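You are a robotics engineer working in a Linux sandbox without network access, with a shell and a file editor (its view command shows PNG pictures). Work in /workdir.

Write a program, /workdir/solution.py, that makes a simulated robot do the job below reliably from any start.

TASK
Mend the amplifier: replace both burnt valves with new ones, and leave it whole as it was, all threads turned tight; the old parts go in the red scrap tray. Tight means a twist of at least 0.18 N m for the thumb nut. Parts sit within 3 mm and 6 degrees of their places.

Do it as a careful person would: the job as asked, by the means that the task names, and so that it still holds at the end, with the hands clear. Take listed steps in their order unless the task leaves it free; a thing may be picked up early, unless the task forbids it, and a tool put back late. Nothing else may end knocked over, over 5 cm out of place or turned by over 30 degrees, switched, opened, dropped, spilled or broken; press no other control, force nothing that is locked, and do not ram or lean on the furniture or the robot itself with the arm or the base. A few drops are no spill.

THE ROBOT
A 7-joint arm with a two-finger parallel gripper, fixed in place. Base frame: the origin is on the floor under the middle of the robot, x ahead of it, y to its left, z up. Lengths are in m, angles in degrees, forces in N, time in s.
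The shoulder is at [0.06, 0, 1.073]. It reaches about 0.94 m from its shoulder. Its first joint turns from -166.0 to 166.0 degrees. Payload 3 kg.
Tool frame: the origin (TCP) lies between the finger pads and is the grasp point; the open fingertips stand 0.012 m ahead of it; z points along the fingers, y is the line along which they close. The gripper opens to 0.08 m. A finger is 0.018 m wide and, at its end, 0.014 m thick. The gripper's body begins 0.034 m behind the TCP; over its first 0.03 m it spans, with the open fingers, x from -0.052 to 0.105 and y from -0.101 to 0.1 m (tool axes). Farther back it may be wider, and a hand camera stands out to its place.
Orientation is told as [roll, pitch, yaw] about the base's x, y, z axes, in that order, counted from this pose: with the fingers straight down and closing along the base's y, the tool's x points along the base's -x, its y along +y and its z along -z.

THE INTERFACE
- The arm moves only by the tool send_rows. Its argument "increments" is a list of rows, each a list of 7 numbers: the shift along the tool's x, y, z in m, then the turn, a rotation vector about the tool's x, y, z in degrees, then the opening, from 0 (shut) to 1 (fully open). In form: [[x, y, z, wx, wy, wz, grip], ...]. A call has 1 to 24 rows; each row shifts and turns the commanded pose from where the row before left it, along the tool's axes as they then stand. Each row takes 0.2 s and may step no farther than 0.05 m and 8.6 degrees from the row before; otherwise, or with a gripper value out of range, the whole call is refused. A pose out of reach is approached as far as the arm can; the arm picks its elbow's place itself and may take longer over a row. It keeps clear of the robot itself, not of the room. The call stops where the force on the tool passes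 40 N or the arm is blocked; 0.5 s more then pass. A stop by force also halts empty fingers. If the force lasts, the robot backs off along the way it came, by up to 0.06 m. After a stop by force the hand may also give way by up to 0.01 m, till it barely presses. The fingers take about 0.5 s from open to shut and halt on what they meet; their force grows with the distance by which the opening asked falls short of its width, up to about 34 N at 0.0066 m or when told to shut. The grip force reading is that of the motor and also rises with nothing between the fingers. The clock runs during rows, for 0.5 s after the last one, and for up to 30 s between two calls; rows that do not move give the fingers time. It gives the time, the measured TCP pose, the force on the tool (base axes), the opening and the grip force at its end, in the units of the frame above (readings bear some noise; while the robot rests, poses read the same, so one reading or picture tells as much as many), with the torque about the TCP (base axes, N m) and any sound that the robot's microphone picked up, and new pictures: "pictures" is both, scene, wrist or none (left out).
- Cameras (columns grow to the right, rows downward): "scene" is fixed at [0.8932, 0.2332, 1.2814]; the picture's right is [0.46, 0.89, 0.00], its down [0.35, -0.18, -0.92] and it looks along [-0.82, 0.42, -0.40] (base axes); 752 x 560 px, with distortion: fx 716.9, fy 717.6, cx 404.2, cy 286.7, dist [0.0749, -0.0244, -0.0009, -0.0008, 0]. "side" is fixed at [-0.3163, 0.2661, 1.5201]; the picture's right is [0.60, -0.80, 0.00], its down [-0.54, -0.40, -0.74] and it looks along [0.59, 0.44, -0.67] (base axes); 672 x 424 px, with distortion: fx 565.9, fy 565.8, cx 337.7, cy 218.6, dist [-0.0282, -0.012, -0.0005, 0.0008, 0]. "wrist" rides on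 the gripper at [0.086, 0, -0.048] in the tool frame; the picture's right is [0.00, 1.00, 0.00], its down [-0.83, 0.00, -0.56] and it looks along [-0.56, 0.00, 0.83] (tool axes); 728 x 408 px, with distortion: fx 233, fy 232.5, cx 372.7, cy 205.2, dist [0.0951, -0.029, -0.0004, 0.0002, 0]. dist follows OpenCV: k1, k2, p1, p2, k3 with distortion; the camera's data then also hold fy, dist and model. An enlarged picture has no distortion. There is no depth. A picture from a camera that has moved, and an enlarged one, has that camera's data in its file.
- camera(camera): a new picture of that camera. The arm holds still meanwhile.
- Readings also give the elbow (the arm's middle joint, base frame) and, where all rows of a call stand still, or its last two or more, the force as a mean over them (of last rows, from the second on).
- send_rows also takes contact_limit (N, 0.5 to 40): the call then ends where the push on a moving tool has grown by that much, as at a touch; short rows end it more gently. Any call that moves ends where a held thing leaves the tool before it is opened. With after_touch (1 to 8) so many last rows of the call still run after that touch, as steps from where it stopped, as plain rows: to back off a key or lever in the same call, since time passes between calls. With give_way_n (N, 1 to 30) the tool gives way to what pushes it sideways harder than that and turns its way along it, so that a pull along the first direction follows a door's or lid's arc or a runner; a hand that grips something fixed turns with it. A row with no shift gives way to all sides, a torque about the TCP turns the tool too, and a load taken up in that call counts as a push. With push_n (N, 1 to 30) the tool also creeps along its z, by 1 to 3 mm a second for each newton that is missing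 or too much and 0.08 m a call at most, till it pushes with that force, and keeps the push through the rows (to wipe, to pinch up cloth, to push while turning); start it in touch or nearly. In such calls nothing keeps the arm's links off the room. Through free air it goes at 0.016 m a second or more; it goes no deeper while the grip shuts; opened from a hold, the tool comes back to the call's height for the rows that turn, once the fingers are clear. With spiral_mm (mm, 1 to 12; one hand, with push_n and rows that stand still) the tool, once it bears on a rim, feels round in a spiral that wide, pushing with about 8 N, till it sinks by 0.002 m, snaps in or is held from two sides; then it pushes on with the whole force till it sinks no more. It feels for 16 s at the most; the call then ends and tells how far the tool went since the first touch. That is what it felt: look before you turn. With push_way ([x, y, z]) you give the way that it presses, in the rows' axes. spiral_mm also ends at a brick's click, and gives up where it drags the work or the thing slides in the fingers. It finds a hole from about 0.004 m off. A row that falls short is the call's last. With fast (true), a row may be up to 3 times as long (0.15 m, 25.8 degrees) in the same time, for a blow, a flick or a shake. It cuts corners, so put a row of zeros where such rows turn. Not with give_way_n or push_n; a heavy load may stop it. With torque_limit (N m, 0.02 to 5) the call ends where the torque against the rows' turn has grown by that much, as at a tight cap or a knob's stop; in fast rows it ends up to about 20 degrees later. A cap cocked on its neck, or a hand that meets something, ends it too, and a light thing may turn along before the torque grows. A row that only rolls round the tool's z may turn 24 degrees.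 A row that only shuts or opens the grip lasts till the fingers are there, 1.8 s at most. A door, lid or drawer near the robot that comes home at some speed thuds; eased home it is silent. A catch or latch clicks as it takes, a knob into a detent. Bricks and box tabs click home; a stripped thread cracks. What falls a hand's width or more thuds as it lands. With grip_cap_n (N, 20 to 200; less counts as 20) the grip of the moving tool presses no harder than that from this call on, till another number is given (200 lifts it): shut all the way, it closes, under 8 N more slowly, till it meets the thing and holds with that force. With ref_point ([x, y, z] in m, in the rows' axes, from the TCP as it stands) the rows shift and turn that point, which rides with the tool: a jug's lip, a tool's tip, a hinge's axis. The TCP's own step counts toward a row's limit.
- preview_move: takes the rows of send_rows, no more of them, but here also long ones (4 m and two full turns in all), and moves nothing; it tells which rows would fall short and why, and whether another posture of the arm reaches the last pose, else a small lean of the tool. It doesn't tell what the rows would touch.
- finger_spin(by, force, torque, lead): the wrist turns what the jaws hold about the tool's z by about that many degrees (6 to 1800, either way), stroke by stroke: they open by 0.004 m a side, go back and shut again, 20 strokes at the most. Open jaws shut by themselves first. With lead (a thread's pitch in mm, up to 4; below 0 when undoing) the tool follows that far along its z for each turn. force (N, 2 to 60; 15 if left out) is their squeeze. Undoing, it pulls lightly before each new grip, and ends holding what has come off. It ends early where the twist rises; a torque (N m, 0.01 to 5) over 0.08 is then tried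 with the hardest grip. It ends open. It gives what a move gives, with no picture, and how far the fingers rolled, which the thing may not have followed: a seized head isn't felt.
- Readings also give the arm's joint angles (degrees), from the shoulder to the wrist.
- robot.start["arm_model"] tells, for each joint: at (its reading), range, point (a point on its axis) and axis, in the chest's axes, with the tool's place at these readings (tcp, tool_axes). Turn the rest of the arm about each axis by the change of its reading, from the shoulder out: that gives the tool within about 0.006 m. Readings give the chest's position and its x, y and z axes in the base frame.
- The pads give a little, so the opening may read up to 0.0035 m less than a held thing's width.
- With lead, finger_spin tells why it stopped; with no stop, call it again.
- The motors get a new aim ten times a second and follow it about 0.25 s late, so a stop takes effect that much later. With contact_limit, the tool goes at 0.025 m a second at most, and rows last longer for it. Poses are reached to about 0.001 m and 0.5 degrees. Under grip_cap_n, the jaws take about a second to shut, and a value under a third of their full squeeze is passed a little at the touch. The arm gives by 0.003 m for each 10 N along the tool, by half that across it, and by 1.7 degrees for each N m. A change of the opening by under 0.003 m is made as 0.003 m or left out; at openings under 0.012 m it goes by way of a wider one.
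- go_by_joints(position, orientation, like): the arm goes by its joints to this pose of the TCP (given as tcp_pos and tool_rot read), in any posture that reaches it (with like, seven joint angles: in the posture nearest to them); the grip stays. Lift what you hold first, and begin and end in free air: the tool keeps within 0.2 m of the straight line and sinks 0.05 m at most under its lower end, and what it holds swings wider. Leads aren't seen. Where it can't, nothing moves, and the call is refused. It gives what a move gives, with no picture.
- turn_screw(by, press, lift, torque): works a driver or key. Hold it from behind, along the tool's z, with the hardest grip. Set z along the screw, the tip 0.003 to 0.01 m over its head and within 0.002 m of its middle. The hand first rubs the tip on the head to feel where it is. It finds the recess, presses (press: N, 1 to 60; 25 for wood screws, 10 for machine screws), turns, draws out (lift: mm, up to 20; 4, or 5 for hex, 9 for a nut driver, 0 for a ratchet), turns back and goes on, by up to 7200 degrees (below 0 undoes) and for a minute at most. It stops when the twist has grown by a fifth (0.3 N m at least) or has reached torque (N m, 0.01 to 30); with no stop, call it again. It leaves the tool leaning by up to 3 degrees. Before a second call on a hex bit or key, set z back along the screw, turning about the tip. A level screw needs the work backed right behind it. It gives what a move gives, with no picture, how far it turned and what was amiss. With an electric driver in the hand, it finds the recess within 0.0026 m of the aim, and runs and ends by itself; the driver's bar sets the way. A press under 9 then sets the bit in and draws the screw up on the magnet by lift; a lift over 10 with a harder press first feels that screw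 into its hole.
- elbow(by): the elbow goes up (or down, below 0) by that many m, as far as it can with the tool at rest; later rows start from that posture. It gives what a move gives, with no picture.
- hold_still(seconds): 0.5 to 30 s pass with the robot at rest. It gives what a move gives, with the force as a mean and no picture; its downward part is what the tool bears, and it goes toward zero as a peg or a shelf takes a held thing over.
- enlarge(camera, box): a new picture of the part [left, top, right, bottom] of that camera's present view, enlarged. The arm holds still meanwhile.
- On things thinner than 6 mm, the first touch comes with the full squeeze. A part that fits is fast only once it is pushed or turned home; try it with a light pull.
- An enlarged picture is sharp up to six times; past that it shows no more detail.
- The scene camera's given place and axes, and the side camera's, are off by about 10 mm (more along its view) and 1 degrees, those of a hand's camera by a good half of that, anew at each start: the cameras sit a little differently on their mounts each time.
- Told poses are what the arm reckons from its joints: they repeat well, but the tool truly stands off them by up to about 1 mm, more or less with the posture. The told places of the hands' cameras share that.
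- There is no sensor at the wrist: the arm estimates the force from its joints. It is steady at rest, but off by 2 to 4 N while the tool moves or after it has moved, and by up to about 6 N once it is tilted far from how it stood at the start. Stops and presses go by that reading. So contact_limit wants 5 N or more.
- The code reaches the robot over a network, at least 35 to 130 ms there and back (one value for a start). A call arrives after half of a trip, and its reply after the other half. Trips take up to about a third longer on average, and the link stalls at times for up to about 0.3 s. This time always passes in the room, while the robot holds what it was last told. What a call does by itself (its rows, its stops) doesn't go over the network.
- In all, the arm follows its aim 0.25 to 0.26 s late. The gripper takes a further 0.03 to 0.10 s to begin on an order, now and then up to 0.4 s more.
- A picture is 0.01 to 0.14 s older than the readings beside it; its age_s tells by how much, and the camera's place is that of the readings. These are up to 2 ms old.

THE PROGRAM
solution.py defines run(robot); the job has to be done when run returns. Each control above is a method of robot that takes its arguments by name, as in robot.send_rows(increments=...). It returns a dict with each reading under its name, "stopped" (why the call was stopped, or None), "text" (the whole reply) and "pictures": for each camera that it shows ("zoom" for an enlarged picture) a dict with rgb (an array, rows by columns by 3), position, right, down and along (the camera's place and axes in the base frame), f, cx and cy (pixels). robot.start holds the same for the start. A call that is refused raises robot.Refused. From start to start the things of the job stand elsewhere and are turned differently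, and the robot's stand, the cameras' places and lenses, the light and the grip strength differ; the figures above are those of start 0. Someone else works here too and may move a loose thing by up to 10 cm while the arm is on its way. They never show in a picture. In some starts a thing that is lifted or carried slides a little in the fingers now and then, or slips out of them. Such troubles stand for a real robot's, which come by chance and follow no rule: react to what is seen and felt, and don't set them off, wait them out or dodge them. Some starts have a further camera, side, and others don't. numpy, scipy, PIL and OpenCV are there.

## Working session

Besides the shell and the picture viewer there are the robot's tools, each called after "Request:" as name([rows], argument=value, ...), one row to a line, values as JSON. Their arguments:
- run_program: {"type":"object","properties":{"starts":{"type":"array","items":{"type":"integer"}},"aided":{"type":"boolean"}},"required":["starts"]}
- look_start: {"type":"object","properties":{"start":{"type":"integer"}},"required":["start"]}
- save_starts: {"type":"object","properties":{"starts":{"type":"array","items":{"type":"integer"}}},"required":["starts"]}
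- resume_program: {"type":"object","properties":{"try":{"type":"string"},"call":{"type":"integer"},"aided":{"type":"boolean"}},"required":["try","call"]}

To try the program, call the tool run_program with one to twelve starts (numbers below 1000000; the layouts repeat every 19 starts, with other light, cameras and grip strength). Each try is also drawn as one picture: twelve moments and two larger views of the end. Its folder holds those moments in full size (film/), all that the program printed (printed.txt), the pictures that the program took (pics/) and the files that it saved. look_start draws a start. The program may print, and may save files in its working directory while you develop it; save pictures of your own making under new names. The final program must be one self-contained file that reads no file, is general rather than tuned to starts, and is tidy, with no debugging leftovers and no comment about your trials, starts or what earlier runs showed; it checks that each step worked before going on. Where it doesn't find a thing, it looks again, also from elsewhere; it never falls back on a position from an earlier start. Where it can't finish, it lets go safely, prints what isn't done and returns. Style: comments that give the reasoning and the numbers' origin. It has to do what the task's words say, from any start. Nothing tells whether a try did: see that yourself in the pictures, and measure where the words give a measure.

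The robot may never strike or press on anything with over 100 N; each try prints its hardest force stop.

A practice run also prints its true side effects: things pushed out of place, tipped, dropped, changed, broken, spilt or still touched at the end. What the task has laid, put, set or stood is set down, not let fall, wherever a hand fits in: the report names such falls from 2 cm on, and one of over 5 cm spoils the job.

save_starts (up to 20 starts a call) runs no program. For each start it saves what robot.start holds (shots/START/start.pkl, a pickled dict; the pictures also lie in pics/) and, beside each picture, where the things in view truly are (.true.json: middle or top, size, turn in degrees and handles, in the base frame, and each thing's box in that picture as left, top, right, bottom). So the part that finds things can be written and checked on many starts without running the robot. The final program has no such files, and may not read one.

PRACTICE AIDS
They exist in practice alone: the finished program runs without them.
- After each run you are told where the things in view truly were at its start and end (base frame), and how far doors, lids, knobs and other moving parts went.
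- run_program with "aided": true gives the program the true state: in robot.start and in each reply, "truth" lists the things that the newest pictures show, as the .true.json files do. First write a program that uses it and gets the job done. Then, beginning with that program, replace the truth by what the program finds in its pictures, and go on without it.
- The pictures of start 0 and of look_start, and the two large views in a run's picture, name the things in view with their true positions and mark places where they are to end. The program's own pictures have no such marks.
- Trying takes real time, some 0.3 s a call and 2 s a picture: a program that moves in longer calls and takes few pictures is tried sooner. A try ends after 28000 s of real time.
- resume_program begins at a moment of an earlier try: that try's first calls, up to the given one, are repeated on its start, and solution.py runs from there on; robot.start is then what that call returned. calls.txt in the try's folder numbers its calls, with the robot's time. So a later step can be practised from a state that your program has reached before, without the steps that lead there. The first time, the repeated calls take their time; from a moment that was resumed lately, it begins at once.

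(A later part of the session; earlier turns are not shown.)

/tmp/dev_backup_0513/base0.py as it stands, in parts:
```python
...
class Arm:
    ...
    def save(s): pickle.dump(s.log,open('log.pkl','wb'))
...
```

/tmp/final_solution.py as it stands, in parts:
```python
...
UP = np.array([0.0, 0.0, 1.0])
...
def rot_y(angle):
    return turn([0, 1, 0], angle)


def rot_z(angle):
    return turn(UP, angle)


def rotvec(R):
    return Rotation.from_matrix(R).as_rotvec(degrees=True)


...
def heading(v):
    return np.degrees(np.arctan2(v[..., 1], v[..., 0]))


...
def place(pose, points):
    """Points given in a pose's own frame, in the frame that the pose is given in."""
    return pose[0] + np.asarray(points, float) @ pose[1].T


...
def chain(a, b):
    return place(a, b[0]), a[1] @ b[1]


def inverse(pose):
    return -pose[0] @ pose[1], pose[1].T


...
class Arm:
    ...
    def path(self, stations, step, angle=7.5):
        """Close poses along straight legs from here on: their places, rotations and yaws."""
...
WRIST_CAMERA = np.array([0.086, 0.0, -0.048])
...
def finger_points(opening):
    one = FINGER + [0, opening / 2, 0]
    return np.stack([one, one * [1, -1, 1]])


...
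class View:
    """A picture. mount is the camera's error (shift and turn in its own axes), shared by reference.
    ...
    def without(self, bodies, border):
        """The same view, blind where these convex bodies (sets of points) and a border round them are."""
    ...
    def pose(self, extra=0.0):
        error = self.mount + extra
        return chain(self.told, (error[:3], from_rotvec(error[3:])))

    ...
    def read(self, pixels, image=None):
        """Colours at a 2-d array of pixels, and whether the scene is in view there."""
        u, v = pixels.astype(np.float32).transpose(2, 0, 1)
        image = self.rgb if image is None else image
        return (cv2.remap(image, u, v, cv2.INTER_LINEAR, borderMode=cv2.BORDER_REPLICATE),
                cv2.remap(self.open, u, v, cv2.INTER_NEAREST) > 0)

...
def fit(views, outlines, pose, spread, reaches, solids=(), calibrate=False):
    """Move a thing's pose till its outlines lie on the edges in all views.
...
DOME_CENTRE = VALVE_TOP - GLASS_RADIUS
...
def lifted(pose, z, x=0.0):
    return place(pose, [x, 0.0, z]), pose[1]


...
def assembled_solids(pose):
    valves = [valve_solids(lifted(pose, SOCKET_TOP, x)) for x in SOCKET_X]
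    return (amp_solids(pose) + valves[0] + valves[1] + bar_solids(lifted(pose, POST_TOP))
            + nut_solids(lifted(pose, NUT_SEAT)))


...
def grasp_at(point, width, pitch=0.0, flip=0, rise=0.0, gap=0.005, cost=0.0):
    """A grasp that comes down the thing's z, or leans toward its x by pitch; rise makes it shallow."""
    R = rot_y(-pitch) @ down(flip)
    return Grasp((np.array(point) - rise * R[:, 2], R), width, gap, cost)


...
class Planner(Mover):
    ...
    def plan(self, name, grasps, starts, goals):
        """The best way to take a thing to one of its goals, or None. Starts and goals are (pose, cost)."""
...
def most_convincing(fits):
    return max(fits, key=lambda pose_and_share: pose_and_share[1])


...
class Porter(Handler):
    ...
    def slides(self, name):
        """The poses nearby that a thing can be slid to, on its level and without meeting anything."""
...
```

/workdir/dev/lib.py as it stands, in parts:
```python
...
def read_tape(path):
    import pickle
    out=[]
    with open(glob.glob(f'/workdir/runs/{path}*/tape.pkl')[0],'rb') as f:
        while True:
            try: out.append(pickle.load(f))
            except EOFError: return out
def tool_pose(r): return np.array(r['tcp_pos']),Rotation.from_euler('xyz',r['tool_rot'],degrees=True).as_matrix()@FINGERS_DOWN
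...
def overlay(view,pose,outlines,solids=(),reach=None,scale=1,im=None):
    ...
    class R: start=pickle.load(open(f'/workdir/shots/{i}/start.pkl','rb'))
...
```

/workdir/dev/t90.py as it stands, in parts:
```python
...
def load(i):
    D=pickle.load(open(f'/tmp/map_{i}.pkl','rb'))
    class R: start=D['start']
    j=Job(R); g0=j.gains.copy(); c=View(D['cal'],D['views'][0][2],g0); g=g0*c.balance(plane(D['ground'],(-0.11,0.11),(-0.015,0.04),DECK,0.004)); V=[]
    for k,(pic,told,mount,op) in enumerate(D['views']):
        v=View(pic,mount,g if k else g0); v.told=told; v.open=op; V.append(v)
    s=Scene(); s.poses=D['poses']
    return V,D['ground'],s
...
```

```bash
cd /workdir/dev; ls ../runs/051_start605/pics/*.png | xargs -n1 basename | tr '\n' ' '; cat pv; W=520 C=3 ./pv 051_start605 102 109 110 116 118 124 125 131 134; python3 - <<'E'
import json,glob
f=sorted(glob.glob('/workdir/shots/400/**/*.true.json',recursive=True)); print(f)
print(open(f[0]).read()[:600])
E
```

```text
000_scene.png 000_side.png 000_wrist.png 002_wrist.png 005_zoom.png 007_zoom.png 010_zoom.png 012_zoom.png 015_zoom.png 017_zoom.png 027_zoom.png 029_zoom.png 032_zoom.png 034_zoom.png 036_zoom.png 038_zoom.png 041_zoom.png 043_zoom.png 046_zoom.png 048_zoom.png 051_zoom.png 053_zoom.png 055_zoom.png 058_zoom.png 082_zoom.png 084_zoom.png 086_zoom.png 097_zoom.png 100_zoom.png 102_zoom.png 109_zoom.png 110_zoom.png 116_zoom.png 118_zoom.png 124_zoom.png 125_zoom.png 130_zoom.png 133_zoom.png 142_zoom.png 145_zoom.png 147_zoom.png 150_zoom.png 166_zoom.png 168_zoom.png 170_zoom.png 172_zoom.png 174_zoom.png 176_zoom.png 182_zoom.png 183_zoom.png 197_zoom.png 206_zoom.png 208_zoom.png 211_zoom.png 213_zoom.png 215_zoom.png 217_zoom.png 223_zoom.png 224_zoom.png 237_zoom.png 242_zoom.png 247_zoom.png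 249_zoom.png 252_zoom.png 254_zoom.png 256_zoom.png 261_zoom.png 293_zoom.png #!/usr/bin/env python3
import sys,os; sys.path.insert(0,'/workdir/dev')
from lib import *
pics(sys.argv[1],[int(a) for a in sys.argv[2:]],int(os.environ.get('W',480)),int(os.environ.get('C',3)))
['/workdir/shots/400/pics/000_scene.true.json', '/workdir/shots/400/pics/000_side.true.json', '/workdir/shots/400/pics/000_wrist.true.json']
{"time_s": 0.0, "things": [{"name": "retainer bar", "centre": [0.562, 0.477, 0.874], "size": [0.112, 0.032, 0.008], "yaw": -45.0, "tilt": 0, "foot_top_z": [0.87, 0.878], "box": [186, 398, 293, 442]}, {"name": "power valve", "centre": [0.88, 0.284, 0.755], "size": [0.032, 0.032, 0.086], "yaw": 129.0, "tilt": 92, "foot_top_z": [0.735, 0.776], "box": [373, 406, 426, 432]}, {"name": "power valve", "centre": [0.796, 0.255, 0.755], "size": [0.032, 0.032, 0.086], "yaw": 36.0, "tilt": 92, "foot_top_z": [0.735, 0.776], "box": [406, 423, 453, 457]}, {"name": "thumb nut", "centre": [0.562, 0.477, 0.885],Traceback (most recent call last):
  File "/workdir/dev/./pv", line 4, in <module>
    pics(sys.argv[1],[int(a) for a in sys.argv[2:]],int(os.environ.get('W',480)),int(os.environ.get('C',3)))
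    ~~~~^^^^^^^^^^^^^^^^^^^^^^^^^^^^^^^^^^^^^^^^^^^^^^^^^^^^^^^^^^^^^^^^^^^^^^^^^^^^^^^^^^^^^^^^^^^^^^^^^^^^
  File "/workdir/dev/lib.py", line 82, in pics
    tape=read_tape(run); ims=[]
  File "/workdir/dev/lib.py", line 7, in read_tape
    with open(glob.glob(f'/workdir/runs/{path}*/tape.pkl')[0],'rb') as f:
              ~~~~~~~~~~~~~~~~~~~~~~~~~~~~~~~~~~~~~~~~~~~~^^^
IndexError: list index out of range
```

```bash
cd /workdir/dev; cat > sheet.py <<'E'
import sys,glob,cv2,numpy as np
d=glob.glob(f'/workdir/runs/{sys.argv[1]}*')[0]; ims=[]
for n in sys.argv[2:]:
    im=cv2.imread(glob.glob(f'{d}/pics/{int(n):03d}_*.png')[0]); im=cv2.resize(im,(520,292)); cv2.putText(im,n,(5,20),0,0.7,(0,255,255),2); ims.append(im)
while len(ims)%3: ims.append(ims[0]*0)
cv2.imwrite('/workdir/pics/a.png',np.vstack([np.hstack(ims[k:k+3]) for k in range(0,len(ims),3)]))
E
python3 sheet.py 051_start605 102 109 110 116 118 124 125 130 293
grep -l "valve holder" ../shots/*/pics/*.true.json | wc -l; grep -h -o "holder middle[^;]*" /dev/null; ls ../runs | grep -E "start(1|20|39|58|77|96|210|305|514)$"
```

```text
36
004_start1
012_start20
022_start39
023_start58
024_start77
031_start1
032_start1
033_start1
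034_start96
036_start210
037_start210
039_start305
049_start514
```

View /workdir/pics/a.png

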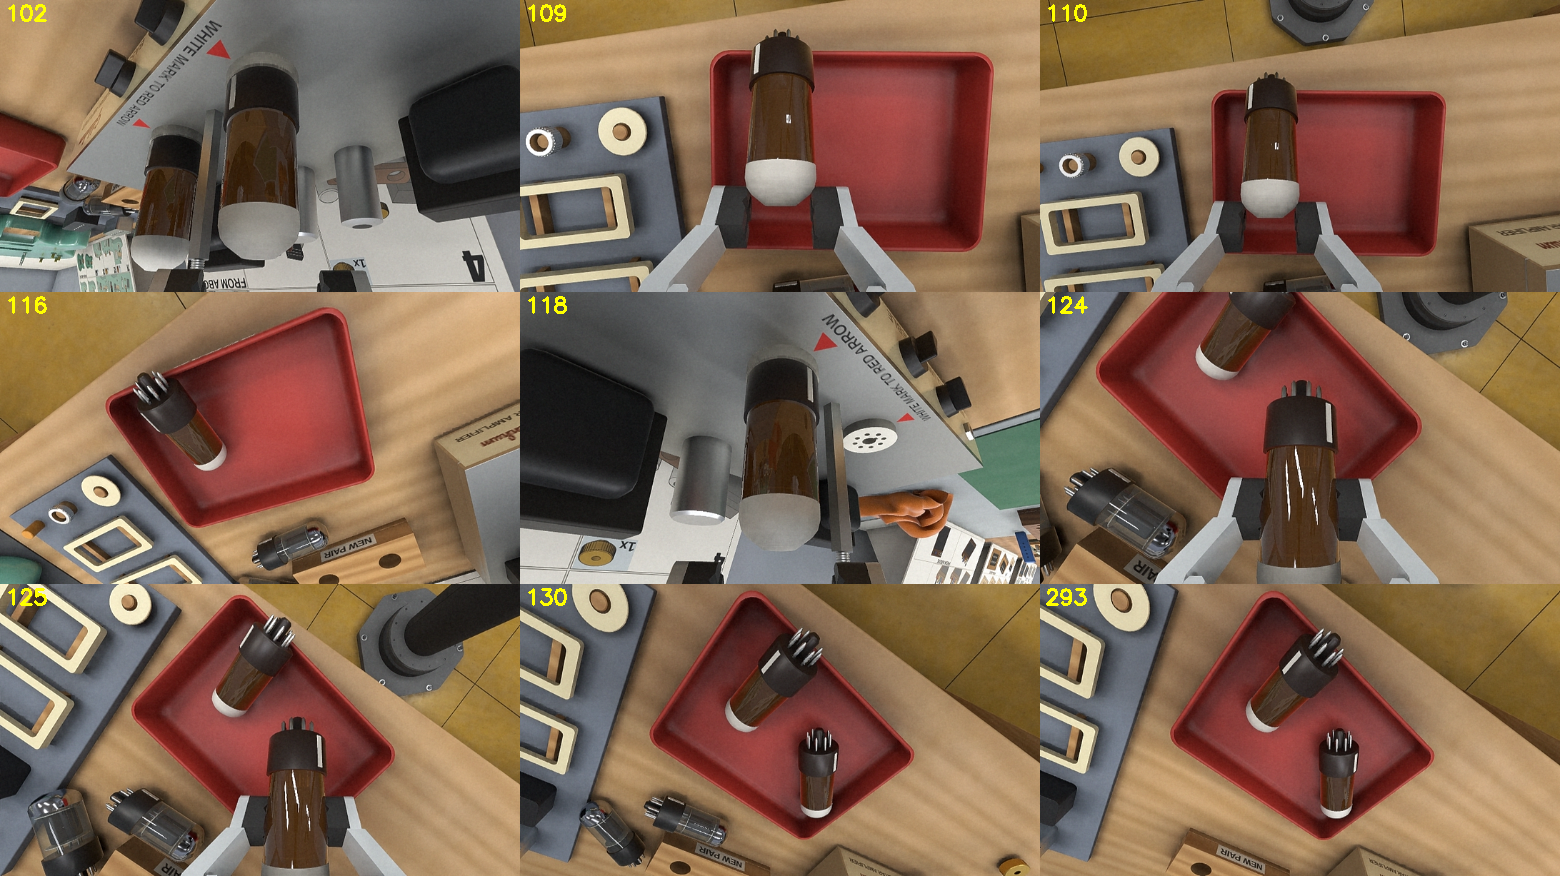

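```bash
cd /workdir/dev; cat lib.py | sed -n 1,110p; cat ../runs/051_start605/pics/109_zoom.json; grep -n "WRIST_CAMERA =" p*.py; grep -n -A22 "def allow_for_slide" p80_handle.py; grep -h "^slide" ../runs/0{39,4[0-9],50}*/log.txt | sed 's/, /,/g' | awk '{print}' | python3 -c "
import sys,re
rows=[list(map(int,re.findall(r'-?\d+',l))) for l in sys.stdin]
print(len(rows))
for r in rows:
    if len(r)==11 and (max(r[:2])<45 or max(r)>max(r[:2])+5): print(r)
"
```

```text
import glob
exec(''.join(open(f).read() for f in sorted(glob.glob('/workdir/dev/p[0-8][0-9]_*.py'))))
import util, pickle, time, sys
def read_tape(path):
    import pickle
    out=[]
    with open(glob.glob(f'/workdir/runs/{path}*/tape.pkl')[0],'rb') as f:
        while True:
            try: out.append(pickle.load(f))
            except EOFError: return out
def tool_pose(r): return np.array(r['tcp_pos']),Rotation.from_euler('xyz',r['tool_rot'],degrees=True).as_matrix()@FINGERS_DOWN
def tape_views(tape,mount):
    out={}
    for n,(name,k,r) in enumerate(tape):
        if n and 'tcp_pos' in r and name not in('camera','enlarge'): last=r
        if name in('camera','enlarge'):
            pic=list(r['pictures'].values())[0]
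            out[n]=View(pic,mount).without(list(place(tool_pose(last),finger_points(last['opening']))),0.003)
    return out
def tape_truth(tape):
    out={}
    for name,k,r in tape:
        for t in r.get('truth') or []:
            out.setdefault(t['name'],[])
            if not any(u.get('centre')==t.get('centre') for u in out[t['name']]): out[t['name']].append({k:v for k,v in t.items() if k!='box'})
    return out
def overlay(view,pose,outlines,solids=(),reach=None,scale=1,im=None):
    if im is None:
        im=view.picture['rgb'].copy(); im[view.open==0]=im[view.open==0]//2+[0,0,60]
        im=cv2.resize(im,None,fx=scale,fy=scale,interpolation=cv2.INTER_CUBIC)
    for loop,*_ in outlines(local(pose,view.pose()[0])):
        pts=place(pose,subdivide(loop,0.002)); pts=pts[view.sees(pts,solids)]
        for u,v in (view.project(pts)+0.5)*scale-0.5:
            if 0<=u<im.shape[1]-1 and 0<=v<im.shape[0]-1: im[int(round(v)),int(round(u))]=(0,255,255)
    if reach:
        p,n,e,w=find_edges(view,pose,outlines,reach,solids,0.0)
        for (u,v),ww in zip((e+0.5)*scale-0.5,w):
            if ww>0.2 and 0<=u<im.shape[1]-1 and 0<=v<im.shape[0]-1: im[int(round(v)),int(round(u))]=(0,255,0)
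    return im
import os
def calibrated(run):
    tape=read_tape(run); mount=np.zeros(6); V=list(tape_views(tape,mount).values()); T=tape_truth(tape)
    b=T['retainer bar'][0]; true=(np.array(b['centre'])-0.134*UP,rot_z(b['yaw']))
    fn=f'/tmp/cal_{run}.pkl'
    if os.path.exists(fn): amp,m=pickle.load(open(fn,'rb')); mount+=m
    else:
        amp,share=fit(V[1:7],whole_amp_outlines,true,[0.02,0.02,0.02,0.03,0.03,5],[0.014,0.01,0.006,0.003,0.002,0.0015,0.001],assembled_solids(true),True)
        pickle.dump((amp,mount),open(fn,'wb'))
    return tape,V,T,amp
RUNS=['012_start%d'%i for i in (20,21,22,23,24,26,31,33,37)]+['011_start32']
def crop_overlay(view,pose,outlines,solids=(),half=0.06,W=360,centre=None,reach=None):
    c=place(pose,[0,0,0.029]) if centre is None else centre
    s=W/2/(half*view.scale(c)); im=overlay(view,pose,outlines,solids,reach,scale=s)
    u,v=((view.project(c)+0.5)*s).astype(int); u=int(np.clip(u,0,im.shape[1]));v=int(np.clip(v,0,im.shape[0]))
    return np.pad(im,((W//2,W//2),(W//2,W//2),(0,0)))[v:v+W,u:u+W]
def layout(i,clutter=True):
    P=pickle.load(open('/workdir/dev/layouts.pkl','rb'))[i]
    class R: start=pickle.load(open(f'/workdir/shots/{i}/start.pkl','rb'))
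    m=Handler(R); m.scene.poses=P; amp=P['amp']
    if clutter:
        m.scene.clutter=[box(amp,[0.425,-0.2,0],[1.0,0.14,0.04]),box(amp,[-1,-0.22,0],[-0.19,0.4,0.04])]; m.scene.edge=-0.22
    return m
def draw_scene(m,extra=(),xr=(-0.2,0.5),yr=(-0.25,0.22),cell=0.001,z=0.016,text=''):
    amp=m.scene.poses['amp']; pts=plane(amp,xr,yr,z,cell); im=np.full(pts.shape[:2]+(3,),235,np.uint8)
    for s in m.scene.clutter: im[s(pts)<0]=(170,170,200)
    col=dict(amp=(120,120,120),tray=(220,40,40),holder=(200,150,80),card=(200,200,150),new=(30,30,120),old=(100,60,0),bar=(120,60,40),nut=(220,200,0))
    for n,p in m.scene.poses.items():
        im[nearest(SOLIDS[kind(n)](p),pts)<0]=col[kind(n)]
        if kind(n) in('new','old'): im[nearest(SOLIDS[kind(n)](p),pts+0.05*UP)<0]=(0,160,255)
    r=np.linalg.norm((pts-m.kin.shoulder)[...,:2],axis=-1); im[np.abs(r-0.80)<cell/2]=(0,180,0)
    for points,c in extra:
        for x,y,_ in local(amp,points): cv2.circle(im,(int((x-xr[0])/cell),int((y-yr[0])/cell)),1,c,-1)
    im=im[::-1].copy(); cv2.putText(im,text,(4,18),0,0.6,(0,0,0),2); return im
_H={'np':np}; exec(open('/workdir/dev/tape.py').read().split('RESUME=None')[0],_H)
def say(*a,**k):
    print(*[np.round(x,4).tolist() if isinstance(x,(np.ndarray,np.floating,float)) else x for x in a])
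VERBOSE=False
_H['_LOGFILE']='/tmp/replay_log.txt'
def replay(run,upto=10**6):
    return _H['Tape'](None,read_tape(run),upto,None)
def pics(run,ns,W=520,cols=3,fn='/workdir/pics/a.png'):
    tape=read_tape(run); ims=[]
    for n in ns:
        n=next(k for k in range(n,len(tape)) if tape[k][2].get("pictures")); rgb=list(tape[n][2]["pictures"].values())[0]["rgb"]; im=cv2.resize(rgb,(W,int(W*rgb.shape[0]/rgb.shape[1])),interpolation=cv2.INTER_AREA)
        cv2.putText(im,str(n),(4,18),0,0.6,(0,255,255),2); ims.append(im)
    util.save(fn,util.tile(ims,cols))
{"position": [0.5654, 0.1829, 0.9101], "right": [-0.5952, 0.8036, -0.0033], "down": [0.8014, 0.5939, 0.0704], "along": [0.0586, 0.0393, -0.9975], "f": 323.8, "cx": 372.4, "cy": 139.8, "age_s": 0.039}p25_hand.py:7:WRIST_CAMERA = np.array([0.086, 0.0, -0.048])
104:    def allow_for_slide(self):
105-        """A valve that is held from above can slide 30 mm and still hang on. Tells whether it has slid.
106-
107-        Other grasps drop their thing much sooner, and the camera doesn't see it from the side.
108-        """
109-        if not is_valve(self.held) or self.in_hand[1][2, 2] > -0.75:
110-            return False
111-        pose, slides = self.held_pose(), np.arange(11) * 0.003
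112-        view = self.picture(middle(self.held, pose), 0.06)
113-        shares = [fit([view], held_outlines, lifted(pose, -slide), [0.0005] * 3 + [0.3] * 3, [0.0015, 0.001])[1]
114-                  for slide in slides]
115-        say('slide', np.int32(100 * np.array(shares)))
116-        if max(shares) < max(shares[:2]) + 0.2:         # by chance, a wrong place gains up to 0.13
117-            return False
118-        self.in_hand = lifted(self.in_hand, -slides[np.argmax(shares)])
119-        self.grasp = self.grasp._replace(pose=inverse(self.in_hand))
120-        return True
121-
122-    def open_jaws(self):
123-        self.set_opening(self.grasp.width + 2 * self.grasp.gap)
124-
125-    def release(self, tool):
126-        """Let go of the held thing, which should now rest as that pose of the tool has it."""
158
[19, 18, 21, 29, 31, 27, 36, 36, 40, 65, 52]
[36, 26, 25, 26, 8, 12, 9, 11, 13, 13, 15]
[43, 36, 39, 40, 32, 32, 40, 25, 25, 21, 19]
[35, 16, 30, 34, 29, 31, 23, 16, 22, 23, 18]
[40, 37, 30, 26, 29, 27, 39, 19, 16, 18, 14]
[26, 22, 24, 27, 28, 30, 27, 18, 22, 19, 22]
[34, 28, 29, 32, 29, 23, 34, 25, 26, 22, 17]
[38, 25, 15, 22, 30, 30, 30, 28, 22, 28, 16]
[40, 34, 36, 31, 29, 28, 38, 26, 26, 15, 25]
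[24, 29, 24, 26, 28, 18, 19, 16, 22, 24, 22]
[23, 25, 30, 26, 26, 26, 33, 22, 19, 13, 14]
[34, 27, 15, 26, 26, 28, 27, 32, 24, 28, 23]
[43, 31, 47, 46, 47, 41, 36, 29, 34, 29, 25]
[37, 30, 30, 30, 11, 15, 17, 12, 12, 12, 14]
```

```bash
cd /workdir/dev; cat > t110.py <<'E'
from lib import *
import json
d='/workdir/runs/051_start605/pics/'
def pic(n):
    f=glob.glob(d+'%03d_*.png'%n)[0]; j=json.load(open(f[:-4]+'.json')); j['rgb']=cv2.imread(f)[...,::-1].copy(); return j
mount=np.zeros(6)
V=[View(pic(n),mount) for n in (5,7,10,12,15,17)]
true=(np.array([0.456,0.513,0.874-0.134]),rot_z(-45))
amp,share=fit(V,whole_amp_outlines,true,[0.02,0.02,0.0005,0.03,0.03,5],[0.014,0.01,0.006,0.003,0.002,0.0015,0.001],assembled_solids(true),True)
print(amp[0],share,mount)
w0=json.load(open(d+'000_wrist.json')); axes=np.stack([w0['right'],w0['down'],w0['along']],1)
import re
# the camera in the tool frame, from a taped run on any start (told axes do not depend on the start)
tape=read_tape('050_start527'); r=tape[0][2]; p,R=tool_pose(r); camR=R.T@View(r['pictures']['wrist']).told[1]
ims=[]
for n in (109,124):
    v=View(pic(n),mount); R=v.told[1]@camR.T; p=v.told[0]-R@WRIST_CAMERA
    print(n,p,R[:,2])
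    v=v.without(place((p,R),finger_points(0.0275)),0.002)
    best=[]
    for slide in np.arange(0,0.04,0.003):
        row=[]
        for pitch in range(-70,71,10):
            g=grasp_at([0,0,0.044+slide],0.0286,pitch,0); pose=chain((p,R),inverse(g.pose))
            f,s=fit([v],held_outlines,pose,[0.0005]*3+[0.3]*3,[0.0015,0.001]); row.append(int(100*s)); best.append((s,slide,pitch,f))
        print(round(slide,3),row)
    s,slide,pitch,f=max(best,key=lambda b:b[0]); print(s,slide,pitch,f[1][:,2]); ims.append(overlay(v,f,held_outlines))
util.save('/workdir/pics/a.png',np.hstack(ims))
E
python3 t110.py
```

```text
[0.45729579 0.51291348 0.73991418] 0.9231660292186511 [ 0.00264279 -0.0029986  -0.00149401 -0.09759692 -0.30738072 -0.25496712]
109 [0.60586786 0.21280836 0.82543689] [-0.40174504 -0.30036629 -0.86509018]
0.0 [24, 33, 29, 12, 12, 29, 27, 34, 33, 29, 27, 30, 19, 21, 26]
0.003 [28, 30, 29, 13, 21, 22, 27, 36, 35, 38, 32, 30, 29, 23, 23]
0.006 [27, 35, 20, 18, 26, 23, 27, 37, 40, 41, 36, 31, 26, 38, 19]
0.009 [34, 28, 20, 14, 25, 27, 35, 42, 48, 39, 30, 32, 27, 27, 19]
0.012 [28, 25, 16, 12, 13, 22, 24, 39, 50, 40, 30, 38, 31, 26, 36]
0.015 [22, 27, 15, 12, 20, 20, 23, 33, 56, 39, 46, 28, 20, 24, 23]
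0.018 [30, 29, 10, 11, 19, 28, 32, 40, 58, 40, 38, 30, 33, 32, 34]
0.021 [26, 30, 11, 15, 19, 25, 28, 37, 50, 48, 39, 26, 35, 32, 44]
0.024 [24, 23, 13, 19, 20, 30, 26, 38, 47, 40, 40, 34, 29, 29, 31]
0.027 [39, 33, 15, 23, 21, 24, 28, 40, 50, 35, 45, 38, 25, 33, 28]
0.03 [31, 37, 22, 20, 17, 27, 29, 36, 50, 35, 43, 35, 34, 23, 32]
0.033 [21, 37, 14, 21, 18, 26, 28, 32, 38, 36, 62, 33, 26, 29, 35]
0.036 [23, 26, 18, 12, 20, 26, 30, 37, 43, 36, 48, 33, 35, 44, 46]
0.039 [24, 33, 13, 18, 20, 20, 30, 33, 41, 42, 41, 30, 28, 38, 34]
0.6258349448017599 0.033 30 [0.69549773 0.51749149 0.49848317]
124 [0.54734064 0.27436575 0.82543299] [-0.0862989  -0.49246337 -0.86604407]
0.0 [40, 46, 37, 35, 46, 42, 40, 38, 38, 51, 76, 41, 38, 31, 29]
0.003 [35, 42, 37, 35, 41, 45, 45, 39, 33, 45, 54, 36, 36, 32, 27]
0.006 [34, 40, 42, 34, 40, 34, 33, 35, 39, 40, 51, 33, 32, 29, 29]
0.009 [34, 48, 39, 39, 42, 32, 31, 36, 37, 39, 42, 27, 25, 30, 28]
0.012 [44, 45, 41, 41, 43, 34, 33, 36, 43, 39, 41, 30, 26, 29, 27]
0.015 [36, 40, 35, 30, 41, 37, 32, 34, 38, 37, 36, 30, 23, 29, 26]
0.018 [38, 38, 38, 38, 40, 29, 28, 34, 31, 34, 35, 25, 22, 30, 26]
0.021 [37, 37, 43, 31, 35, 28, 29, 28, 32, 36, 22, 21, 27, 30, 31]
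0.024 [39, 42, 35, 31, 31, 27, 28, 30, 31, 26, 24, 20, 37, 38, 30]
0.027 [36, 45, 40, 33, 29, 28, 30, 30, 32, 31, 22, 22, 31, 32, 36]
0.03 [35, 33, 37, 29, 26, 25, 31, 31, 31, 22, 21, 28, 29, 32, 40]
0.033 [36, 38, 36, 28, 26, 29, 32, 32, 27, 25, 18, 33, 34, 35, 27]
0.036 [28, 37, 42, 28, 24, 30, 26, 32, 27, 25, 28, 29, 37, 39, 40]
0.039 [34, 33, 33, 37, 27, 27, 28, 33, 26, 26, 28, 38, 39, 38, 46]
0.769211376859462 0.0 30 [0.15122022 0.85287745 0.49973242]
```

View /workdir/pics/a.png

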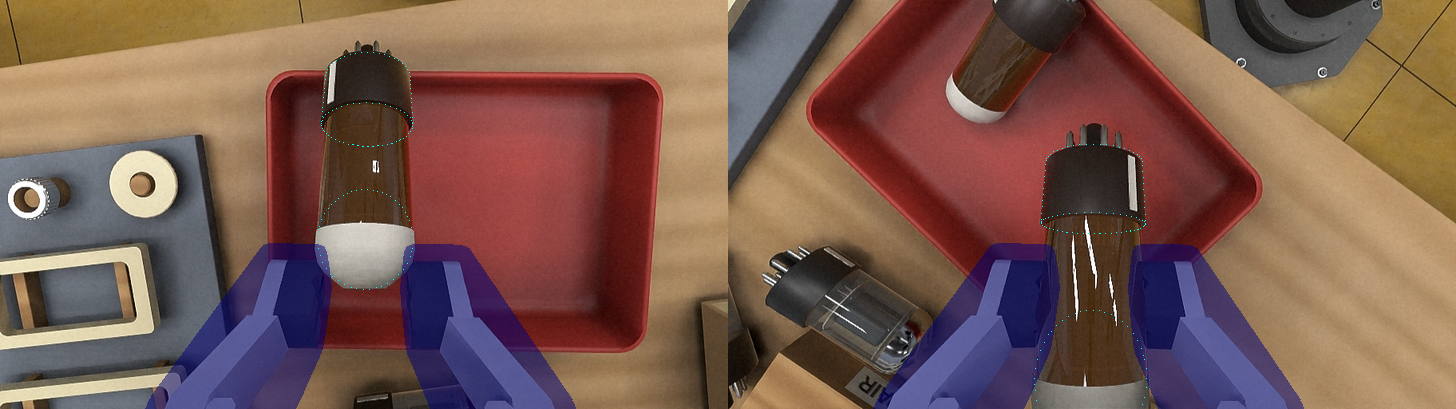

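```bash
cd /workdir/dev; sed -n '/RESUME=None/,$p' tape.py | head -90; grep -n "slide" ../runs/0{39,4[0-9],50}*/log.txt | grep "65, 52\|65 52\|65,52"; ls /tmp/*.pkl | head -30
```

```text
RESUME=None
_run=run
def run(robot):
    global TAPE
    TAPE=Tape(robot,read_tape(f'/workdir/runs/{RESUME[0]}/tape.pkl'),RESUME[1]) if RESUME else Tape(robot)
    try: _run(TAPE)
    except Exception:
        say(_tb.format_exc()); print(_tb.format_exc()[-600:])
../runs/046_start310/log.txt:304:slide [19, 18, 21, 29, 31, 27, 36, 36, 40, 65, 52]
/tmp/cal_011_start32.pkl
/tmp/cal_012_start20.pkl
/tmp/cal_012_start21.pkl
/tmp/cal_012_start22.pkl
/tmp/cal_012_start23.pkl
/tmp/cal_012_start24.pkl
/tmp/cal_012_start26.pkl
/tmp/cal_012_start31.pkl
/tmp/cal_012_start33.pkl
/tmp/cal_012_start37.pkl
/tmp/held.pkl
/tmp/inhand_022_start39.pkl
/tmp/inhand_022_start42.pkl
/tmp/inhand_022_start43.pkl
/tmp/inhand_022_start44.pkl
/tmp/inhand_022_start45.pkl
/tmp/inhand_022_start46.pkl
/tmp/inhand_022_start47.pkl
/tmp/inhand_022_start48.pkl
/tmp/map_200.pkl
/tmp/map_201.pkl
/tmp/map_202.pkl
/tmp/map_203.pkl
/tmp/map_204.pkl
/tmp/map_205.pkl
/tmp/map_206.pkl
/tmp/map_207.pkl
/tmp/map_208.pkl
/tmp/map_209.pkl
/tmp/map_210.pkl
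```

```bash
cd /workdir/dev; sed -n '1,/RESUME=None/p' tape.py; sed -n 1,40p p25_hand.py
```

```text
# ---- development harness (not part of the final program) ----
import pickle as _pk, time as _time, traceback as _tb
_SKIP=('time','tcp_pos','tool_rot','wrist_force','torque','opening','grasp_force','joint angles','elbow','chest position','chest axes','joints allow a turn about the tool\'s z of','mean force','stops so far','stopped','truth')
_LOGFILE='log.txt'
def say(*a):
    with open(_LOGFILE,'a') as f: print(*[np.round(x,4).tolist() if isinstance(x,(np.ndarray,np.floating,float)) else x for x in a],file=f)
def read_tape(path):
    out=[]
    with open(path,'rb') as f:
        while True:
            try: out.append(_pk.load(f))
            except EOFError: return out
class Tape:
    def __init__(self,robot,old=None,upto=0,out='tape.pkl'):
        self._r=robot; self._old=old; self._upto=upto; self.n=0; self._f=open(out,'wb') if out else None
        self.start=old[0][2] if old else robot.start
        self.Refused=robot.Refused if robot else Exception
        self.last=self.start; self._dump(('start',{},self.start))
    def _dump(self,x):
        if self._f: _pk.dump(x,self._f); self._f.flush()
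    def __getattr__(self,name):
        def call(**k):
            if name=='preview_move' and self._r: return self._r.preview_move(**k)
            self.n+=1
            if self.n<=self._upto:
                if self.n>=len(self._old): raise SystemExit('tape ended')
                n0,k0,r=self._old[self.n]
                if n0!=name: raise SystemExit(f'tape differs at {self.n}: {n0} vs {name}')
            else:
                try: r=getattr(self._r,name)(**k)
                except self.Refused as e:
                    say(self.n,name,'REFUSED',str(e)[:200]); self.n-=1; raise
            self._dump((name,k,r)); self.last=r
            a={x:(f'{len(v)}r' if x=='increments' else np.round(v,3).tolist() if not isinstance(v,str) else v) for x,v in k.items()}
            if name in('camera','enlarge'): say(f'#{self.n}',name,*a.values())
            else:
                extra=[l[:170] for l in r['text'].split('\n') if l.strip() and l.split(':')[0] not in _SKIP]
                say(f'#{self.n}',name[:6],*[f'{x[:7]}={v}' if x!='increments' else v for x,v in a.items()],'t%.0f'%r['time'],r['tcp_pos'],np.round(r['tool_rot']).astype(int).tolist(),'F',np.round(r['wrist_force']).astype(int).tolist(),'Tz',r['torque'][2],'o',r['opening'],round(r['grasp_force']),'q',np.round(r['joint angles']).astype(int).tolist(),(r['stopped'] or '').split('; the comm')[0].replace('the force on the tool changed by as much as was asked','TOUCH'),*[x for x in extra if not x.startswith('stopped in')])
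            return r
        return call
RESUME=None

# ---------------------------------------------------------------------------------------------
# The hand's shape in the tool frame: the data sheet's figures, the rest measured in side views.
# ---------------------------------------------------------------------------------------------

FINGERTIP = 0.012                       # ahead of the TCP
WRIST_CAMERA = np.array([0.086, 0.0, -0.048])


def skin(sections, spacing):
    """Points on a body given by its rectangular sections (z, x low, x high, y low, y high)."""
    sections = np.array(sections, float)
    levels = np.concatenate([np.linspace(a, b, int(np.ceil(np.abs(b - a)[0] / spacing)) + 1)
                             for a, b in zip(sections, sections[1:])])
    points = []
    for k, (z, x0, x1, y0, y1) in enumerate(levels):
        xs, ys = (np.linspace(a, b, int(np.ceil((b - a) / spacing)) + 1) for a, b in ((x0, x1), (y0, y1)))
        points += [(x, y, z) for x in xs for y in ys if k == 0 or x in (x0, x1) or y in (y0, y1)]
    return np.unique(np.round(points, 5), axis=0)


FINGER = np.vstack([
    skin([(FINGERTIP, -0.009, 0.009, 0, 0.0145), (-0.006, -0.009, 0.009, 0, 0.015)], 0.005),
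    skin([(-0.006, -0.009, 0.009, 0, 0.015), (-0.024, -0.0105, 0.0105, 0.007, 0.0265),
          (-0.034, -0.0105, 0.0105, 0.012, 0.0265)], 0.011)])
HAND_BODY = np.vstack([
    skin([(-0.034, -0.019, 0.019, -0.101, 0.101), (-0.045, -0.023, 0.023, -0.104, 0.104)], 0.012),
    skin([(-0.045, -0.023, 0.023, -0.104, 0.104), (-0.125, -0.030, 0.030, -0.104, 0.104)], 0.027),
    skin([(-0.045, -0.053, -0.029, -0.018, 0.018), (-0.086, -0.053, -0.029, -0.018, 0.018)], 0.012),
    skin([(-0.047, 0.084, 0.097, -0.016, 0.016), (-0.072, 0.072, 0.114, -0.016, 0.016),     # camera
          (-0.088, 0.045, 0.100, -0.016, 0.016), (-0.102, 0.02, 0.05, -0.008, 0.008)], 0.012),
    *[ring(0.048, z, count=16) for z in (-0.100, -0.125, -0.150, -0.175)],                  # flange
    *[ring(0.056, z, count=16) for z in (-0.190, -0.215, -0.240, -0.265, -0.290)],          # the last motor
    *[ring(0.028, z, 0.0, y, 8) for z in (-0.120, -0.150) for y in (-0.072, 0.072)]])       # its lugs
LINK_RADIUS = 0.062


def finger_points(opening):
    one = FINGER + [0, opening / 2, 0]
    return np.stack([one, one * [1, -1, 1]])
```

```bash
cd /workdir/dev; grep -n "say('PLAN" p*.py; cat > t111.py <<'E'
from lib import *
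import re,ast
L=pickle.load(open('layouts.pkl','rb')); data=[]
for d in sorted(glob.glob('/workdir/runs/04[6-9]_*')+glob.glob('/workdir/runs/050_*')):
    run=os.path.basename(d); s=int(run.split('start')[1])
    if not os.path.exists(d+'/tape.pkl'): continue
    tape=read_tape(run); mount=np.zeros(6); V={}
    for n,(name,k,r) in enumerate(tape):
        if n and 'tcp_pos' in r and name not in('camera','enlarge'): last=r
        if name=='enlarge':
            v=View(r['pictures']['zoom'],mount); tool=tool_pose(last); v.told=place(tool,WRIST_CAMERA),v.told[1]
            V[n]=(v,tool,last['opening'])
    amp=L[s%19]['amp']
    cal=[v.without(place(t,finger_points(o)),0.002) for v,t,o in list(V.values())[:6]]
    _,share=fit(cal,whole_amp_outlines,amp,[0.02,0.02,0.0005,0.03,0.03,5],[0.014,0.01,0.006,0.003,0.002,0.0015,0.001],assembled_solids(amp),True)
    if share<0.75: print(run,'bad cal',share); continue
    for line in open(d+'/log.txt'):
        if line.startswith('#'): n=int(line.split()[0][1:])
        if line.startswith('PLAN'): plan=line
        if line.startswith('slide'):
            a=[ast.literal_eval(x) for x in re.findall(r'\[[^\]]*\]',plan)]
            v,tool,o=V[n]
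            data.append(dict(run=run,n=n,name=plan.split()[1],p=a[0],z=a[1],pic=v.picture,told=v.told,mount=mount.copy(),tool=tool,o=o,old=ast.literal_eval(line[6:])))
    print(run,round(share,2),len(data),flush=True)
pickle.dump(data,open('/tmp/slides.pkl','wb'))
E
python3 t111.py | tail -45 | tr '\n' ';'
```

```text
p80_handle.py:50:        say('PLAN', name, plan.cost, 1000 * grasp.pose[0], grasp.pose[1][:, 2], 1000 * grasp.width, 'goal', 1000 * local(self.scene.frame, middle(name, plan.goal)))
046_start310 0.88 1;047_start435 0.93 5;047_start437 0.94 9;047_start444 0.94 13;047_start452 0.91 17;047_start453 0.91 21;047_start456 0.93 24;047_start500 0.92 28;047_start501 0.95 32;047_start502 0.88 36;047_start503 0.93 40;047_start504 0.95 44;047_start505 0.91 48;048_start456 0.93 52;048_start505 0.92 56;048_start506 0.94 60;048_start507 0.92 64;048_start513 0.93 68;048_start524 0.92 72;049_start508 0.93 76;049_start509 0.95 78;049_start510 0.86 82;049_start511 0.94 86;049_start512 0.95 90;049_start514 0.92 94;049_start515 0.93 98;049_start516 0.95 102;049_start517 0.94 106;049_start518 0.94 110;049_start519 0.94 114;049_start520 0.94 118;050_start509 0.96 122;050_start511 0.93 126;050_start521 0.92 130;050_start522 0.93 134;050_start523 0.93 138;050_start525 0.94 142;050_start526 0.94 146;050_start527 0.93 150;
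```

```bash
cd /workdir/dev; cat >> t110.py <<'E'
data=pickle.load(open('/tmp/slides.pkl','rb'))
data=[d for d in data if d['run']!='051_start605']
for n in (109,124):
    v=View(pic(n),mount); R=v.told[1]@camR.T; p=v.told[0]-R@WRIST_CAMERA
    g=grasp_at([0,0,0.044],0.0286,30,0)
    data.append(dict(run='051_start605',n=n,name='old',p=1000*g.pose[0],z=g.pose[1][:,2],pic=v.picture,told=v.told,mount=mount.copy(),tool=(p,R),o=0.0275,old=[],grasp=g.pose))
pickle.dump(data,open('/tmp/slides.pkl','wb'))
E
sed -i 's/for pitch in range(-70,71,10)/for pitch in [30]/' t110.py; python3 t110.py >/dev/null
cat > t112.py <<'E'
from lib import *
data=pickle.load(open('/tmp/slides.pkl','rb'))
def prep(d):
    v=View(d['pic'],d['mount']); v.told=d['told']; v=v.without(place(d['tool'],finger_points(d['o'])),0.002)
    v.told=chain(inverse(d['tool']),v.told)
    if 'grasp' in d: return v,inverse(d['grasp'])
    z=np.array(d['z']); pitch=np.degrees(np.arctan2(np.hypot(*z[:2]),-z[2])); c=[]
    for sg in (1,-1):
        h=inverse(grasp_at(np.array(d['p'])/1000,0.0286,sg*pitch,0).pose); c.append((h,fit([v],held_outlines,h,[0.0005]*3+[0.3]*3,[0.0015,0.001])[1]))
    if d['run']=='046_start310': print(c)
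    return v,most_convincing(c)[0]
if __name__=='__main__':
  ims=[]
  for d in data:
    if (d['run'],d['n'])not in[('051_start605',109)] and d['run']!='046_start310': continue
    v,h=prep(d); print(d['run'],d['p'],d['z'],h[0],h[1][:,2])
    res=[]
    for dx in np.arange(-0.024,0.025,0.006):
      for dz in np.arange(0,0.04,0.006):
        for a in (-20,-10,0,10,20):
            q=(rot_y(a)@h[0]+[dx,0,dz],rot_y(a)@h[1])
            f,s=fit([v],held_outlines,q,[0.003,0.0005,0.003,0.3,4,0.3],[0.002,0.0015,0.001]); res.append((s,f))
    res.sort(key=lambda r:-r[0])
    for s,f in res[:6]: print(round(s,2),np.round(1000*(place(f,[0,0,DOME_CENTRE])-place(h,[0,0,DOME_CENTRE])),1),np.round(1000*place(f,[0,0,DOME_CENTRE]),1),np.round(rotvec(f[1]@h[1].T),1))
    print('gravity in tool',np.round(-UP@d['tool'][1],2))
    ims.append(overlay(v,res[0][1],held_outlines))
  util.save('/workdir/pics/a.png',np.hstack(ims))
E
python3 t112.py
```

```text
[((array([0.00764131, 0.        , 0.0433314 ]), array([[-0.98480457,  0.        , -0.17366623],
       [ 0.        ,  1.        ,  0.        ],
       [ 0.17366623,  0.        , -0.98480457]])), np.float64(0.1868384445845681)), ((array([-0.00764131,  0.        ,  0.0433314 ]), array([[-0.98480457,  0.        ,  0.17366623],
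       [ 0.        ,  1.        ,  0.        ],
       [-0.17366623,  0.        , -0.98480457]])), np.float64(0.3364706213091915))]
046_start310 [0.0, 0.0, 44.0] [-0.1228, -0.1228, -0.9848] [-0.00764131  0.          0.0433314 ] [ 0.17366623  0.         -0.98480457]
0.67 [ 0.5 -0.  29.9] [ 2.9 -0.  16.4] [ 0.  18.2  0. ]
0.62 [-1.6 -0.1 27.6] [ 0.7 -0.1 14.2] [ 0.  18.5 -0. ]
0.6 [ 6.7 -0.  26.4] [ 9.1 -0.  12.9] [ 0.  12.3  0. ]
0.58 [ 3.5 -0.1 24.1] [ 5.9 -0.1 10.6] [-0.   0.3 -0. ]
0.58 [13.1 -0.2 19.4] [15.4 -0.2  5.9] [ 0.  -9.7  0. ]
0.57 [ 3.9 -0.1 24. ] [ 6.2 -0.1 10.5] [-0.  11.3 -0. ]
gravity in tool [ 0.18 -0.01  0.98]
051_start605 [ 0.  0. 44.] [ 0.5        0.        -0.8660254] [0.022      0.         0.03810512] [-0.5        0.        -0.8660254]
0.69 [17.6 -0.3 29.6] [10.8 -0.3 17.7] [-0.  -1.3  0. ]
0.65 [20.1 -0.2 28. ] [13.3 -0.2 16.1] [ 0.  -8.5 -0. ]
0.61 [20.6 -0.2 23.5] [13.7 -0.2 11.7] [-0.  -9.6  0. ]
0.61 [26.5 -0.2 22.5] [19.6 -0.2 10.6] [ -0.  -16.7   0. ]
0.59 [19.4  0.2 24.4] [12.5  0.2 12.5] [ 0.  -1.3 -0. ]
0.59 [-12.8  -0.2  12.1] [-19.6  -0.2   0.3] [-0.   6.6  0. ]
gravity in tool [-0.5   0.    0.87]
```

View /workdir/pics/a.png

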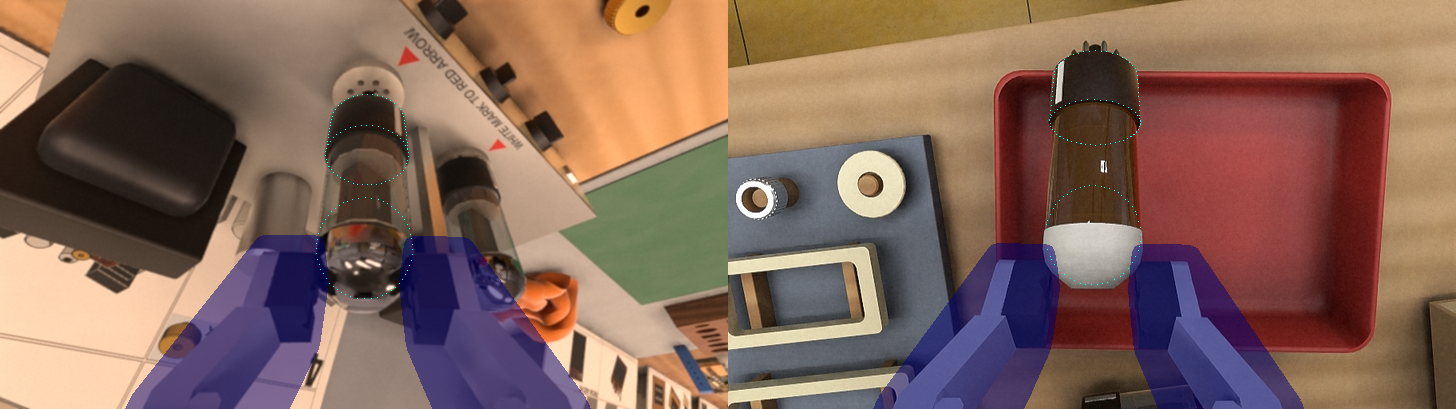

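```bash
cd /workdir/dev; cat > t113.py <<'E'
from t112 import *
gains=[]
for d in data:
    v,h=prep(d)
    if d['run']=='046_start310': h=inverse(grasp_at([0,0,0.044],0.0286,10,0).pose)
    sh=np.array([fit([v],held_outlines,lifted(h,-s),[0.0005]*3+[0.3]*3,[0.0015,0.001])[1] for s in np.arange(14)*0.003])
    g=sh.max()-sh[:2].max(); gains.append(g)
    if g>0.05 or sh[:2].max()<0.4: print(d['run'],d['n'],d['name'],np.int32(100*sh).tolist(),round(g,2))
print(len(gains),np.round(np.sort(gains)[-8:],2))
E
python3 t113.py
```

```text
[((array([0.00764131, 0.        , 0.0433314 ]), array([[-0.98480457,  0.        , -0.17366623],
       [ 0.        ,  1.        ,  0.        ],
       [ 0.17366623,  0.        , -0.98480457]])), np.float64(0.1868384445845681)), ((array([-0.00764131,  0.        ,  0.0433314 ]), array([[-0.98480457,  0.        ,  0.17366623],
       [ 0.        ,  1.        ,  0.        ],
       [-0.17366623,  0.        , -0.98480457]])), np.float64(0.3364706213091915))]
046_start310 222 new [19, 20, 23, 29, 36, 28, 37, 36, 37, 61, 50, 41, 42, 40] 0.41
047_start444 84 old [28, 35, 39, 36, 38, 38, 34, 21, 15, 11, 12, 14, 10, 12] 0.04
047_start502 153 new [42, 40, 45, 49, 37, 48, 50, 22, 25, 29, 38, 34, 35, 34] 0.08
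048_start456 93 old [36, 27, 26, 32, 27, 21, 35, 24, 27, 21, 17, 16, 21, 27] 0.0
048_start506 94 old [36, 25, 22, 22, 12, 19, 14, 18, 18, 11, 10, 14, 10, 14] 0.0
049_start515 94 old [44, 39, 40, 36, 36, 35, 51, 31, 25, 22, 29, 32, 34, 37] 0.07
049_start517 90 old [36, 37, 28, 30, 33, 26, 34, 21, 21, 13, 13, 18, 26, 27] 0.0
050_start526 91 old [36, 33, 28, 27, 19, 16, 16, 15, 11, 11, 14, 13, 17, 13] 0.0
051_start605 109 old [27, 32, 36, 30, 30, 46, 38, 39, 40, 45, 43, 62, 48, 41] 0.3
152 [0.   0.   0.   0.04 0.07 0.08 0.3  0.41]
```

```bash
cd /workdir/dev; cat > /tmp/e.py <<'E'
s=open('p80_handle.py').read()
s=s.replace("A valve that is held from above can slide 30 mm and still hang on. Tells whether it has slid.","A valve that is held from above can slide nearly 40 mm and hang on by its dome. Tells whether it has slid.")
s=s.replace("np.arange(11) * 0.003","np.arange(14) * 0.003")
open('p80_handle.py','w').write(s)
E
python3 /tmp/e.py; grep -n -A3 "def allow_for_slide" p80_handle.py | awk '{print length($0)": "$0}'
python3 - <<'E'
import sys; sys.path.insert(0,'/workdir/dev')
from lib import *
L=pickle.load(open('/workdir/dev/layouts.pkl','rb'))
ends={600:(0.263,0.567,-45),601:(0.723,0.249,-45),602:(0.519,0.383,-45),603:(0.704,0.423,-38),604:(0.359,0.571,-43),605:(0.684,0.377,-48),606:(0.47,0.347,-46),607:(0.817,0.328,-40),608:(0.346,0.724,-1),609:(0.79,0.346,-59),610:(0.839,-0.196,-89),611:(0.669,0.29,-41)}
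for s,e in ends.items():
    p,R=L[s%19]['holder']; print(s,s%19,np.round(p[:2],3),round(heading(R[:,0])),'shift mm',round(1000*np.hypot(*(p[:2]-e[:2]))),'turn',round((e[2]-heading(R[:,0])+90)%180-90))
E
```

```text
34: 104:    def allow_for_slide(self):
121: 105-        """A valve that is held from above can slide nearly 40 mm and hang on by its dome. Tells whether it has slid.
4: 106-
99: 107-        Other grasps drop their thing much sooner, and the camera doesn't see it from the side.
600 11 [0.263 0.567] -45 shift mm 0 turn 0
601 12 [0.723 0.249] -45 shift mm 0 turn 0
602 13 [0.52  0.383] -44 shift mm 1 turn -1
603 14 [0.704 0.423] -38 shift mm 0 turn 0
604 15 [0.357 0.573] -43 shift mm 3 turn 0
605 16 [0.683 0.373] -46 shift mm 4 turn -2
606 17 [0.47  0.347] -46 shift mm 0 turn 0
607 18 [0.817 0.328] -40 shift mm 0 turn 0
608 0 [0.335 0.737] 0 shift mm 17 turn -1
609 1 [0.79  0.346] -59 shift mm 0 turn 0
610 2 [ 0.84  -0.198] -89 shift mm 2 turn 0
611 3 [0.682 0.302] -41 shift mm 18 turn 0
```

```bash
cd /workdir/dev; python3 final.py; cp /tmp/final_solution.py ../solution.py; mkdir -p v9; cp p*.py /tmp/final_solution.py v9/; diff v8/final_solution.py ../solution.py; python3 -m py_compile ../solution.py
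```

```text
unused local deck_outlines {'eye'}
unused local nut_face_outlines {'eye'}
unused local holder_outlines {'eye'}
unused local card_outlines {'eye'}
unused local score {'yaw'}
unused local score {'yaw'}
unused local score {'yaw'}
2631 lines
2019c2019
<         """A valve that is held from above can slide 30 mm and still hang on. Tells whether it has slid.
---
>         """A valve that is held from above can slide nearly 40 mm and hang on by its dome. Tells whether it has slid.
2025c2025
<         pose, slides = self.held_pose(), np.arange(11) * 0.003
---
>         pose, slides = self.held_pose(), np.arange(14) * 0.003
```

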